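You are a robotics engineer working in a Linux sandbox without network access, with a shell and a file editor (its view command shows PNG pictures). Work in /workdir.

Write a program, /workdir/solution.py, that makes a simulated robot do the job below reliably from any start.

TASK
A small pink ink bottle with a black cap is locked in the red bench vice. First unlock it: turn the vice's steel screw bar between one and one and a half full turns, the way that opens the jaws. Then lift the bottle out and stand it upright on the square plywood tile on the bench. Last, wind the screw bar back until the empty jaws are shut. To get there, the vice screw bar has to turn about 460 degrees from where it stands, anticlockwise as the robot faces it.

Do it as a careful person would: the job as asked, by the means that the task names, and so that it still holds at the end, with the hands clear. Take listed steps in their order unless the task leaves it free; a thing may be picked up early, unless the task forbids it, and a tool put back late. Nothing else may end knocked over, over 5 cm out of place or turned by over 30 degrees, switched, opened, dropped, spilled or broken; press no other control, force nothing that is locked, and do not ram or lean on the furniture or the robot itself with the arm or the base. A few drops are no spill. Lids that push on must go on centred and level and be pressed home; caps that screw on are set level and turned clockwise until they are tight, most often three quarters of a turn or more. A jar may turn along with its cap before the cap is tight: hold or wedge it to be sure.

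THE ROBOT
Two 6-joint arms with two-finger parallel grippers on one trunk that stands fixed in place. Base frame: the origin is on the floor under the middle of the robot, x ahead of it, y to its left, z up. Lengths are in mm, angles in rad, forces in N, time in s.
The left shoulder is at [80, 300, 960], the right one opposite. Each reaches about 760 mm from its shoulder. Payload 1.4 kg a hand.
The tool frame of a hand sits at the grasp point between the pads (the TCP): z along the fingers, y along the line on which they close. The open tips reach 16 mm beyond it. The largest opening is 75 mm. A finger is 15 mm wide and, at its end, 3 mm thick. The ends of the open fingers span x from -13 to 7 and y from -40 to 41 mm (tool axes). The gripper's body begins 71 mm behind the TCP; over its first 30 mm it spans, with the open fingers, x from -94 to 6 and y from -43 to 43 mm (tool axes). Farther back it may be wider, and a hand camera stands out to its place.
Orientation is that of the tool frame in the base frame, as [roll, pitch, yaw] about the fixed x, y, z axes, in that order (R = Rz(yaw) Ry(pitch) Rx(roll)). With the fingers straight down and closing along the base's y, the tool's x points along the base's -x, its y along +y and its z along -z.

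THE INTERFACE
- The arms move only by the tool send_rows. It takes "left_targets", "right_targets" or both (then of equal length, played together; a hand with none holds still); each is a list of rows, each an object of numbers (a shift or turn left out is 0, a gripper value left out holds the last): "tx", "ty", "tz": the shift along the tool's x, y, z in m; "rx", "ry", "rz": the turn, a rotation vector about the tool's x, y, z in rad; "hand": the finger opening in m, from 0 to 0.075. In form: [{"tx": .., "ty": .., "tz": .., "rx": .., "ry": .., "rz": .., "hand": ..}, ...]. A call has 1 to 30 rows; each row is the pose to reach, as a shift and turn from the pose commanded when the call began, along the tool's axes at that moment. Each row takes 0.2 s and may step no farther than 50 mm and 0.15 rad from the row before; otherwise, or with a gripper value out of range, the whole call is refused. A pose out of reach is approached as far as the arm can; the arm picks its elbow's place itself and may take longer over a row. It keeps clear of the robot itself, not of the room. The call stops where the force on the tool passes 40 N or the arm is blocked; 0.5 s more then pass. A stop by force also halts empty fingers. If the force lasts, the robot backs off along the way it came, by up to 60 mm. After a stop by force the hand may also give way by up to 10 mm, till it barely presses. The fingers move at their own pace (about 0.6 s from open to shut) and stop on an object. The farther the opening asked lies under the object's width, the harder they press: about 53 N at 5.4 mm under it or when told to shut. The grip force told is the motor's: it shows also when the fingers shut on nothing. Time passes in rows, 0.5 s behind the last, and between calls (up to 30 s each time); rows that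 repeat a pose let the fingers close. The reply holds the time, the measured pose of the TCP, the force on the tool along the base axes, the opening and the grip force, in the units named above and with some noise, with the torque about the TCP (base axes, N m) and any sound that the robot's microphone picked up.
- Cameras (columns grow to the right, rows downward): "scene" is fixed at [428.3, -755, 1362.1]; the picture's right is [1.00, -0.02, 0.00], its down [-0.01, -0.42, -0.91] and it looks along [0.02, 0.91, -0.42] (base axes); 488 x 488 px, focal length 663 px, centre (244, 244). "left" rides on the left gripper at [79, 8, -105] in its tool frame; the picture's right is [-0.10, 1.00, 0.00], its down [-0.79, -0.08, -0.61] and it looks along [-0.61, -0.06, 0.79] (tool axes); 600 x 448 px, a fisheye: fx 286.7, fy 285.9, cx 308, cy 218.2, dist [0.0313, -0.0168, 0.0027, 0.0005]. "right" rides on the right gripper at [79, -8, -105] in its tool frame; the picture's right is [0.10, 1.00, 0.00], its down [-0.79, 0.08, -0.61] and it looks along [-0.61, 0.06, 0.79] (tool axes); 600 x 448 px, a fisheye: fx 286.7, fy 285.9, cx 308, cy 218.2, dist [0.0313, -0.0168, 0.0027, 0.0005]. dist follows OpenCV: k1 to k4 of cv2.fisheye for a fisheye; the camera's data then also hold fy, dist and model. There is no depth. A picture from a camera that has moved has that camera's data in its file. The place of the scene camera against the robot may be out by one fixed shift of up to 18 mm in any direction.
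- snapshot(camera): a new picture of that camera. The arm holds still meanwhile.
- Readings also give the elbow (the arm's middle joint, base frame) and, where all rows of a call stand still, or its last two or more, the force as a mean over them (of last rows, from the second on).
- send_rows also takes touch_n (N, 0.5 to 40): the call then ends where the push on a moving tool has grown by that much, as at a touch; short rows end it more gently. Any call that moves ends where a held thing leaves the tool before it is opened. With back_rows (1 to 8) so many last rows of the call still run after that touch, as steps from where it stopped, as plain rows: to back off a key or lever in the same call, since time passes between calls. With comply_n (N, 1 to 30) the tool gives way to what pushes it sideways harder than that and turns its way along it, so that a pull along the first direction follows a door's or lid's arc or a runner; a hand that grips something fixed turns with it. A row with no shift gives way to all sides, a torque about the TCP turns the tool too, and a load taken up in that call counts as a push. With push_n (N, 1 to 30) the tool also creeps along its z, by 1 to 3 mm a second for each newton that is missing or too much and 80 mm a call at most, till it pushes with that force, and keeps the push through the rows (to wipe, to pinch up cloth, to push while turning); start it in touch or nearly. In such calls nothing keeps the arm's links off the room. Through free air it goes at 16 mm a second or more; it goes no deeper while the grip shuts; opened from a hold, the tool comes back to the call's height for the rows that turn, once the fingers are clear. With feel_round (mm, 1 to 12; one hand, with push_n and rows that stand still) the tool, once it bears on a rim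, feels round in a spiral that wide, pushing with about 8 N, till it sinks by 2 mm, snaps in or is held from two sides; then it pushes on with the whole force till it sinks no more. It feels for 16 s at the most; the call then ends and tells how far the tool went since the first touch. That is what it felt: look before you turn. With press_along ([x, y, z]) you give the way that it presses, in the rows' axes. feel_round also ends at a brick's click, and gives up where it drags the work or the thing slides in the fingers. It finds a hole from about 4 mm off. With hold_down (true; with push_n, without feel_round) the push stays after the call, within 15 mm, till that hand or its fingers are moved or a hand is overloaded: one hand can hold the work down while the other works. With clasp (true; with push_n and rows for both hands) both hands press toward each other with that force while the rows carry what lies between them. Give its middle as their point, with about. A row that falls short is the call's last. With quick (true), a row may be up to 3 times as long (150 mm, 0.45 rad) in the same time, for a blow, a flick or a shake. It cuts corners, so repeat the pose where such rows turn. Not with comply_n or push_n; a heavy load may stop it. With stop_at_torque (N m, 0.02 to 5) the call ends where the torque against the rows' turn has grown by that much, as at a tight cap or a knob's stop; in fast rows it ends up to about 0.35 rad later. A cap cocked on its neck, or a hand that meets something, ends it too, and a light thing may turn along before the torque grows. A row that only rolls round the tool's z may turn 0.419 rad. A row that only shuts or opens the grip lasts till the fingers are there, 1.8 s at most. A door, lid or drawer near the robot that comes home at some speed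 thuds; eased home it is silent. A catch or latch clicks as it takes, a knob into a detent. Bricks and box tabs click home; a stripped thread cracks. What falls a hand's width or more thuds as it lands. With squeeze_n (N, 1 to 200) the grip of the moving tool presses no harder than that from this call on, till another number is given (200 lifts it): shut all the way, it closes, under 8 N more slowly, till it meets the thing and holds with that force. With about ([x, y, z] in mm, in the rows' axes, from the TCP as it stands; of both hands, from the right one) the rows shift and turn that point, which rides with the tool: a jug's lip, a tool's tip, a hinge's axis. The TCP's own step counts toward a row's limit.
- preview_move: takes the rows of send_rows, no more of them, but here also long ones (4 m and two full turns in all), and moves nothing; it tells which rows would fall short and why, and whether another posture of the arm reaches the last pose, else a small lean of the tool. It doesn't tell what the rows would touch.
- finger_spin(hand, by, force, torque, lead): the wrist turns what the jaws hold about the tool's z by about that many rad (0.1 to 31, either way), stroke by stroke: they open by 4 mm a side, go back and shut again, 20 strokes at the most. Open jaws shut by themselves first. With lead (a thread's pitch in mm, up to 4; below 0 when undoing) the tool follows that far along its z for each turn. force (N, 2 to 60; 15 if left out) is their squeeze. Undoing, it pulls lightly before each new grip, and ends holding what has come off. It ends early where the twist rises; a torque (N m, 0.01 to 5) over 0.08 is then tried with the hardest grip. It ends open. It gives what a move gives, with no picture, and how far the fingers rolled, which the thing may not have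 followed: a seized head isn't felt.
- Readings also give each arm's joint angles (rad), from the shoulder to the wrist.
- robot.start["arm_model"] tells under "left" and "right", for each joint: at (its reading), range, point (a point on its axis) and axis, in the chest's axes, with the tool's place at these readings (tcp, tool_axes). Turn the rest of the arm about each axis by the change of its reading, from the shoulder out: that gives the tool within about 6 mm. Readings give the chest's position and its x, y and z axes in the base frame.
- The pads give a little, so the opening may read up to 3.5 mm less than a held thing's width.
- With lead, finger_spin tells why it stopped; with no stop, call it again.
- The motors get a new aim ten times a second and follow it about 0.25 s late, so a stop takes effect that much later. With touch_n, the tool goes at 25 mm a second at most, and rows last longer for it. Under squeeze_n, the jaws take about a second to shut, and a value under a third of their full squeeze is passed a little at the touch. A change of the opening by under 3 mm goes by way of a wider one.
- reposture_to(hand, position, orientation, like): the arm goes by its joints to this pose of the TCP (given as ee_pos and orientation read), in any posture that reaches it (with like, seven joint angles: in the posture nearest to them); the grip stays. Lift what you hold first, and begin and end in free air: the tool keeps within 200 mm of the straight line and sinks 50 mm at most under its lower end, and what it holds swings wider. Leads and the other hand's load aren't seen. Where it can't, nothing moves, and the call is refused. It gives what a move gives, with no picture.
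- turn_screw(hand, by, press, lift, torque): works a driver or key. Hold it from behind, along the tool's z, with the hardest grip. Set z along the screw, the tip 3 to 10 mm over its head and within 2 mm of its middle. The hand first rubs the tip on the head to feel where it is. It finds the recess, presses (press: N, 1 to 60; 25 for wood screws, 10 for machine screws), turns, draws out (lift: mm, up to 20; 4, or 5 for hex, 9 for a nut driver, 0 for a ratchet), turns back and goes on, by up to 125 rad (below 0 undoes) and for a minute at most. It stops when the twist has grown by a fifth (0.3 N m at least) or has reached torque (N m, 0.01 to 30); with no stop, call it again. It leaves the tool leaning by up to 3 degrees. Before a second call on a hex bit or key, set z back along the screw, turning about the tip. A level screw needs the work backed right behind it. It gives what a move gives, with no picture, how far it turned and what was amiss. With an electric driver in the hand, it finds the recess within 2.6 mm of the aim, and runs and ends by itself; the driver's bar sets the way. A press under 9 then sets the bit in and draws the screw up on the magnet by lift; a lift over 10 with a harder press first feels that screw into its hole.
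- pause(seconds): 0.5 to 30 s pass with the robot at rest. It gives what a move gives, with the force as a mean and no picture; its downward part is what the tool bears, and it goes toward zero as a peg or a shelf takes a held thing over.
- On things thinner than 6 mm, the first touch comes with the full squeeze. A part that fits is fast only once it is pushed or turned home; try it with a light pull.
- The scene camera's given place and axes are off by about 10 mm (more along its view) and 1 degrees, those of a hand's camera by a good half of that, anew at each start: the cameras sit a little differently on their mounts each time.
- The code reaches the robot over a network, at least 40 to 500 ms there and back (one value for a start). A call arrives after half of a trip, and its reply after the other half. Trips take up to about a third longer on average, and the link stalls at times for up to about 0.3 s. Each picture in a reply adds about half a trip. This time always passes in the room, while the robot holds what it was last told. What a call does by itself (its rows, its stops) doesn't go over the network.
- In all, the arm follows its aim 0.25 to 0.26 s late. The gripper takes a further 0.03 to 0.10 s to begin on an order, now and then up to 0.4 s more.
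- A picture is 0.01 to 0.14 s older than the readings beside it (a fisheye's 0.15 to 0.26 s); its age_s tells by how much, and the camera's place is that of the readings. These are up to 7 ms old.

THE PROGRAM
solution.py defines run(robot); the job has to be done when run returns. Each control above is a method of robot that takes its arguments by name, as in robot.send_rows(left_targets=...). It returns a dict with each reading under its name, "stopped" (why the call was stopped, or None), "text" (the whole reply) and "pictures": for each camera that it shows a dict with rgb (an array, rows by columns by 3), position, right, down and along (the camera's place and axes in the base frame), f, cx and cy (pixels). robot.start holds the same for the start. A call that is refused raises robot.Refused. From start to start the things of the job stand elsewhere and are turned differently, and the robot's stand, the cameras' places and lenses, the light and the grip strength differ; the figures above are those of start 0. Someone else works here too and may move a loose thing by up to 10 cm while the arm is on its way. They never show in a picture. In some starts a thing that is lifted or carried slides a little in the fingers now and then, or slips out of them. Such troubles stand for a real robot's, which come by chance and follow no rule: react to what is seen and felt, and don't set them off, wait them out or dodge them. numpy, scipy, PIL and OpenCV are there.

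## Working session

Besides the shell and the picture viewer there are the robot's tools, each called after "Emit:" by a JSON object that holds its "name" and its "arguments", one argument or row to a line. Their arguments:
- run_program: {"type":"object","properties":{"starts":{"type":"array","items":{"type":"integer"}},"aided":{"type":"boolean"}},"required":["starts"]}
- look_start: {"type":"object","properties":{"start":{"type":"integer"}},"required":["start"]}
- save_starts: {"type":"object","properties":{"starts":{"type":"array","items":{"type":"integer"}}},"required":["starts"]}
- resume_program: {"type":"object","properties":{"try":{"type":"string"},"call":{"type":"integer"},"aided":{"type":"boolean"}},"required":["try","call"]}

Start 0 reads:
time_s: 0.0
left_ee_pos: [396.9, 297.7, 885.2]
left_orientation: [-3.134, 0.002, 3.133]
left_contact_force: [-0.4, -0.5, 0.3]
left_moment: [-0.01, -0.01, 0.02]
left_finger_gap: 75.0
left_grip_force: 0.1
left_joint angles: [0.005, 0.466, 0.0, 1.627, 1.047, 1.564, -0.005]
left_elbow: [200.4, 298.8, 1196.4]
right_ee_pos: [307.9, -302.7, 885.0]
right_orientation: [-3.135, 0.011, 3.14]
right_contact_force: [0.1, -0.5, -0.3]
right_moment: [-0.04, -0.02, -0.01]
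right_finger_gap: 74.9
right_grip_force: 0.0
right_joint angles: [-0.005, 0.136, 0.0, 2.065, 0.93, 1.578, -0.003]
right_elbow: [117.7, -298.3, 1222.0]
chest position: [-0.0, 0.1, 960.1]
chest axes: [[1.0, 0.0, 0.0], [0.0, 1.0, 0.0], [0.0, 0.0, 1.0]]
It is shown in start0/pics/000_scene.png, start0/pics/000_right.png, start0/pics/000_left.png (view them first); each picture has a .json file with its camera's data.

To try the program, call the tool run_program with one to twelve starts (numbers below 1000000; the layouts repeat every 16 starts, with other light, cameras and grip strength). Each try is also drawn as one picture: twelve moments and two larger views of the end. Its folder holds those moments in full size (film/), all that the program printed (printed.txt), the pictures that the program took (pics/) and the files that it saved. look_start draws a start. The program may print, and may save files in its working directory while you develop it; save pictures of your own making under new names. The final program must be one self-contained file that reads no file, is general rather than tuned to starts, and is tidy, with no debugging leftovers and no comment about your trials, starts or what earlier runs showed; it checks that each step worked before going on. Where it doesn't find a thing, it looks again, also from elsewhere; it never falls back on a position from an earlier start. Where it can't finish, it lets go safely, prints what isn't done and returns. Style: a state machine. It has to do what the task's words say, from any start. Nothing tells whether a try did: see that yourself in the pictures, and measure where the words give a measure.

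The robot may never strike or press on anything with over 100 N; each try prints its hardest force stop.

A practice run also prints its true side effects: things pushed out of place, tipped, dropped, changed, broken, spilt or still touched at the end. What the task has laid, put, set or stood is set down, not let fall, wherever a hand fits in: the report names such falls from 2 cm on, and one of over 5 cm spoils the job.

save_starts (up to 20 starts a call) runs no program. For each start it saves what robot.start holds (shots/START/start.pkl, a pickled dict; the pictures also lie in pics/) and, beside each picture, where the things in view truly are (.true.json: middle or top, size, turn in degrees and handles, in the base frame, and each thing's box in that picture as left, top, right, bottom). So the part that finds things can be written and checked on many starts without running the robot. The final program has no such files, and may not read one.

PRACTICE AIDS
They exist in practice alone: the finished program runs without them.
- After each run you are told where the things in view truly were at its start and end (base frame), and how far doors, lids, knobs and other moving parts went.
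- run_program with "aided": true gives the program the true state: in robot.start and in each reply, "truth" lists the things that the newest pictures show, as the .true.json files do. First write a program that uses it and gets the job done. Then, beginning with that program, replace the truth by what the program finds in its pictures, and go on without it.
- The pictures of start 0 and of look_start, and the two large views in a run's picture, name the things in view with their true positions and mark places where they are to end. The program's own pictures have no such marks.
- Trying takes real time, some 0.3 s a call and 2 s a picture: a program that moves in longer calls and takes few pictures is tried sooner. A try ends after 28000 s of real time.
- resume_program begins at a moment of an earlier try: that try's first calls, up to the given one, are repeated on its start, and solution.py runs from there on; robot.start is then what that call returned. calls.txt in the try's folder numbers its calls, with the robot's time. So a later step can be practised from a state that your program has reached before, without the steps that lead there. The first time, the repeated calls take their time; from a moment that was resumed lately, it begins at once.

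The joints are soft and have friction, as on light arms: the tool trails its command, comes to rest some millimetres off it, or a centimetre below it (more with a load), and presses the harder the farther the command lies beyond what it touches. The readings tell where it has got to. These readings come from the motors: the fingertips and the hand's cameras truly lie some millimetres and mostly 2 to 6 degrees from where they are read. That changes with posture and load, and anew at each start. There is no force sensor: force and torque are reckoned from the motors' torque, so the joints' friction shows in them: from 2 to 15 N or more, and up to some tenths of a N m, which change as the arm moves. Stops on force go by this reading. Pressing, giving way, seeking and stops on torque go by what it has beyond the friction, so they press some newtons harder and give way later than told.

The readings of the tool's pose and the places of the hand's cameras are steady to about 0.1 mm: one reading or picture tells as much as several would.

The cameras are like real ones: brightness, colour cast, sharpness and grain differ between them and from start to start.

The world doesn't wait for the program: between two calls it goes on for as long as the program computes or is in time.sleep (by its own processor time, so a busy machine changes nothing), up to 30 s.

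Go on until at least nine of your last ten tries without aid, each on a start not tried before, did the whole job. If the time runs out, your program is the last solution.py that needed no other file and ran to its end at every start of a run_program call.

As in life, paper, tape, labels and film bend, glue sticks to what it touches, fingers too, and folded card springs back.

```bash
cd /workdir; ls -laR . | head -50; cat start0/pics/*.json; nproc; python3 -c "import cv2, scipy, numpy; print(cv2.__version__, scipy.__version__, numpy.__version__)"
```

```text
.:
total 16
drwxr-xr-x  4 agent agent 4096 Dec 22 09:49 .
drwxr-xr-x 22 root  root  4096 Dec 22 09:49 ..
drwxr-xr-x  2 agent agent 4096 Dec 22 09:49 pics
drwxr-xr-x  3 agent agent 4096 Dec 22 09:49 start0

./pics:
total 8
drwxr-xr-x 2 agent agent 4096 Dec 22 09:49 .
drwxr-xr-x 4 agent agent 4096 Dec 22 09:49 ..

./start0:
total 12
drwxr-xr-x 3 agent agent 4096 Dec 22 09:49 .
drwxr-xr-x 4 agent agent 4096 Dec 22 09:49 ..
drwxr-xr-x 2 agent agent 4096 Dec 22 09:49 pics

./start0/pics:
total 1016
drwxr-xr-x 2 agent agent   4096 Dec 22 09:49 .
drwxr-xr-x 3 agent agent   4096 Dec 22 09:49 ..
-rw-r--r-- 1 agent agent    271 Jan  1  1970 000_left.json
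-rw-r--r-- 1 agent agent 320342 Jan  1  1970 000_left.png
-rw-r--r-- 1 agent agent    272 Jan  1  1970 000_right.json
-rw-r--r-- 1 agent agent 332270 Jan  1  1970 000_right.png
-rw-r--r-- 1 agent agent    197 Jan  1  1970 000_scene.json
-rw-r--r-- 1 agent agent 357178 Jan  1  1970 000_scene.png
{"position": [317.7, 306.6, 990.4], "right": [0.1076, 0.9942, -0.0068], "down": [0.7867, -0.0809, 0.612], "along": [0.608, -0.0711, -0.7908], "f": 286.7, "cx": 308.0, "cy": 218.2, "fy": 285.9, "dist": [0.0313, -0.0168, 0.0027, 0.0005], "model": "fisheye", "age_s": 0.228}{"position": [227.6, -308.8, 989.2], "right": [-0.0948, 0.9955, -0.0068], "down": [0.782, 0.0787, 0.6183], "along": [0.6161, 0.0533, -0.7859], "f": 286.7, "cx": 308.0, "cy": 218.2, "fy": 285.9, "dist": [0.0313, -0.0168, 0.0027, 0.0005], "model": "fisheye", "age_s": 0.169}{"position": [428.3, -755.0, 1362.1], "right": [0.9998, -0.0202, 0.0], "down": [-0.0086, -0.4248, -0.9053], "along": [0.0183, 0.9051, -0.4249], "f": 662.9, "cx": 244.0, "cy": 244.0, "age_s": 0.013}2
4.12.0 1.16.1 2.3.5
```

View /workdir/start0/pics/000_scene.png

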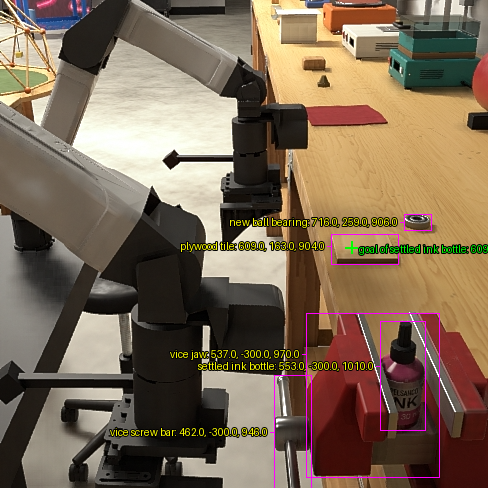

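View /workdir/start0/pics/000_right.png

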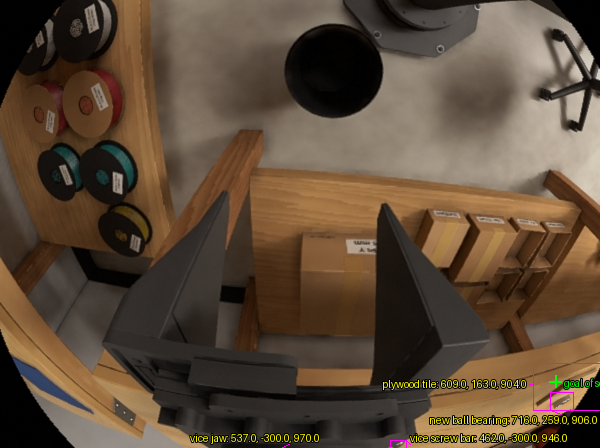

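View /workdir/start0/pics/000_left.png

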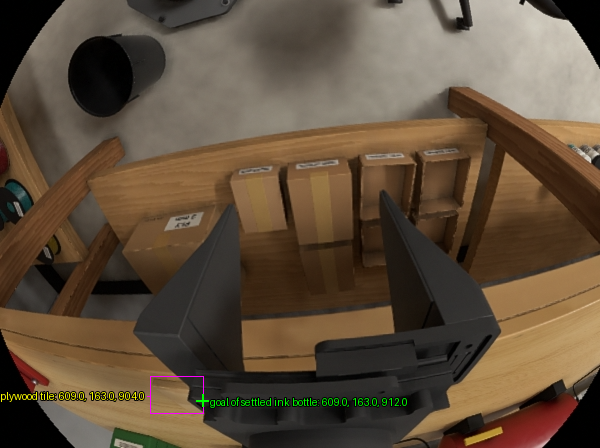

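Emit:
{"name": "save_starts", "arguments": {
  "starts": [0,1,2,3,4,5,6,7,8,9,10,11,12,13,14,15,16,17,18,19]
}}

```text
shots/0: start.pkl, pics/000_scene.true.json, pics/000_right.true.json, pics/000_left.true.json
shots/1: start.pkl, pics/000_scene.true.json, pics/000_right.true.json, pics/000_left.true.json
shots/2: start.pkl, pics/000_scene.true.json, pics/000_right.true.json, pics/000_left.true.json
shots/3: start.pkl, pics/000_scene.true.json, pics/000_right.true.json, pics/000_left.true.json
shots/4: start.pkl, pics/000_scene.true.json, pics/000_right.true.json, pics/000_left.true.json
shots/5: start.pkl, pics/000_scene.true.json, pics/000_right.true.json, pics/000_left.true.json
shots/6: start.pkl, pics/000_scene.true.json, pics/000_right.true.json, pics/000_left.true.json
shots/7: start.pkl, pics/000_scene.true.json, pics/000_right.true.json, pics/000_left.true.json
shots/8: start.pkl, pics/000_scene.true.json, pics/000_right.true.json, pics/000_left.true.json
shots/9: start.pkl, pics/000_scene.true.json, pics/000_right.true.json, pics/000_left.true.json
shots/10: start.pkl, pics/000_scene.true.json, pics/000_right.true.json, pics/000_left.true.json
shots/11: start.pkl, pics/000_scene.true.json, pics/000_right.true.json, pics/000_left.true.json
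shots/12: start.pkl, pics/000_scene.true.json, pics/000_right.true.json, pics/000_left.true.json
shots/13: start.pkl, pics/000_scene.true.json, pics/000_right.true.json, pics/000_left.true.json
shots/14: start.pkl, pics/000_scene.true.json, pics/000_right.true.json, pics/000_left.true.json
shots/15: start.pkl, pics/000_scene.true.json, pics/000_right.true.json, pics/000_left.true.json
shots/16: start.pkl, pics/000_scene.true.json, pics/000_right.true.json, pics/000_left.true.json
shots/17: start.pkl, pics/000_scene.true.json, pics/000_right.true.json, pics/000_left.true.json
shots/18: start.pkl, pics/000_scene.true.json, pics/000_right.true.json, pics/000_left.true.json
shots/19: start.pkl, pics/000_scene.true.json, pics/000_right.true.json, pics/000_left.true.json
```

Emit:
{"name": "look_start", "arguments": {
  "start": 1
}}

```text
time_s: 0.0
left_ee_pos: [306.2, 300.2, 885.1]
left_orientation: [-3.134, 0.002, 3.142]
left_contact_force: [-0.1, 0.6, 0.0]
left_moment: [0.0, 0.02, -0.02]
left_finger_gap: 75.1
left_grip_force: 0.1
left_joint angles: [-0.005, 0.138, 0.0, 2.063, 0.937, 1.564, -0.005]
left_elbow: [115.8, 302.6, 1218.7]
right_ee_pos: [397.8, -302.7, 884.6]
right_orientation: [-3.134, 0.004, -3.141]
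right_contact_force: [-0.3, -0.6, 0.6]
right_moment: [-0.04, 0.0, 0.05]
right_finger_gap: 74.8
right_grip_force: 0.0
right_joint angles: [-0.003, 0.468, 0.0, 1.628, 1.042, 1.578, -0.003]
right_elbow: [201.6, -301.3, 1197.6]
chest position: [-0.2, 0.1, 960.1]
chest axes: [[1.0, 0.0, 0.0], [0.0, 1.0, 0.0], [0.0, 0.0, 1.0]]
pictures: runs/002_start1/pics/000_scene.png, runs/002_start1/pics/000_right.png, runs/002_start1/pics/000_left.png
```

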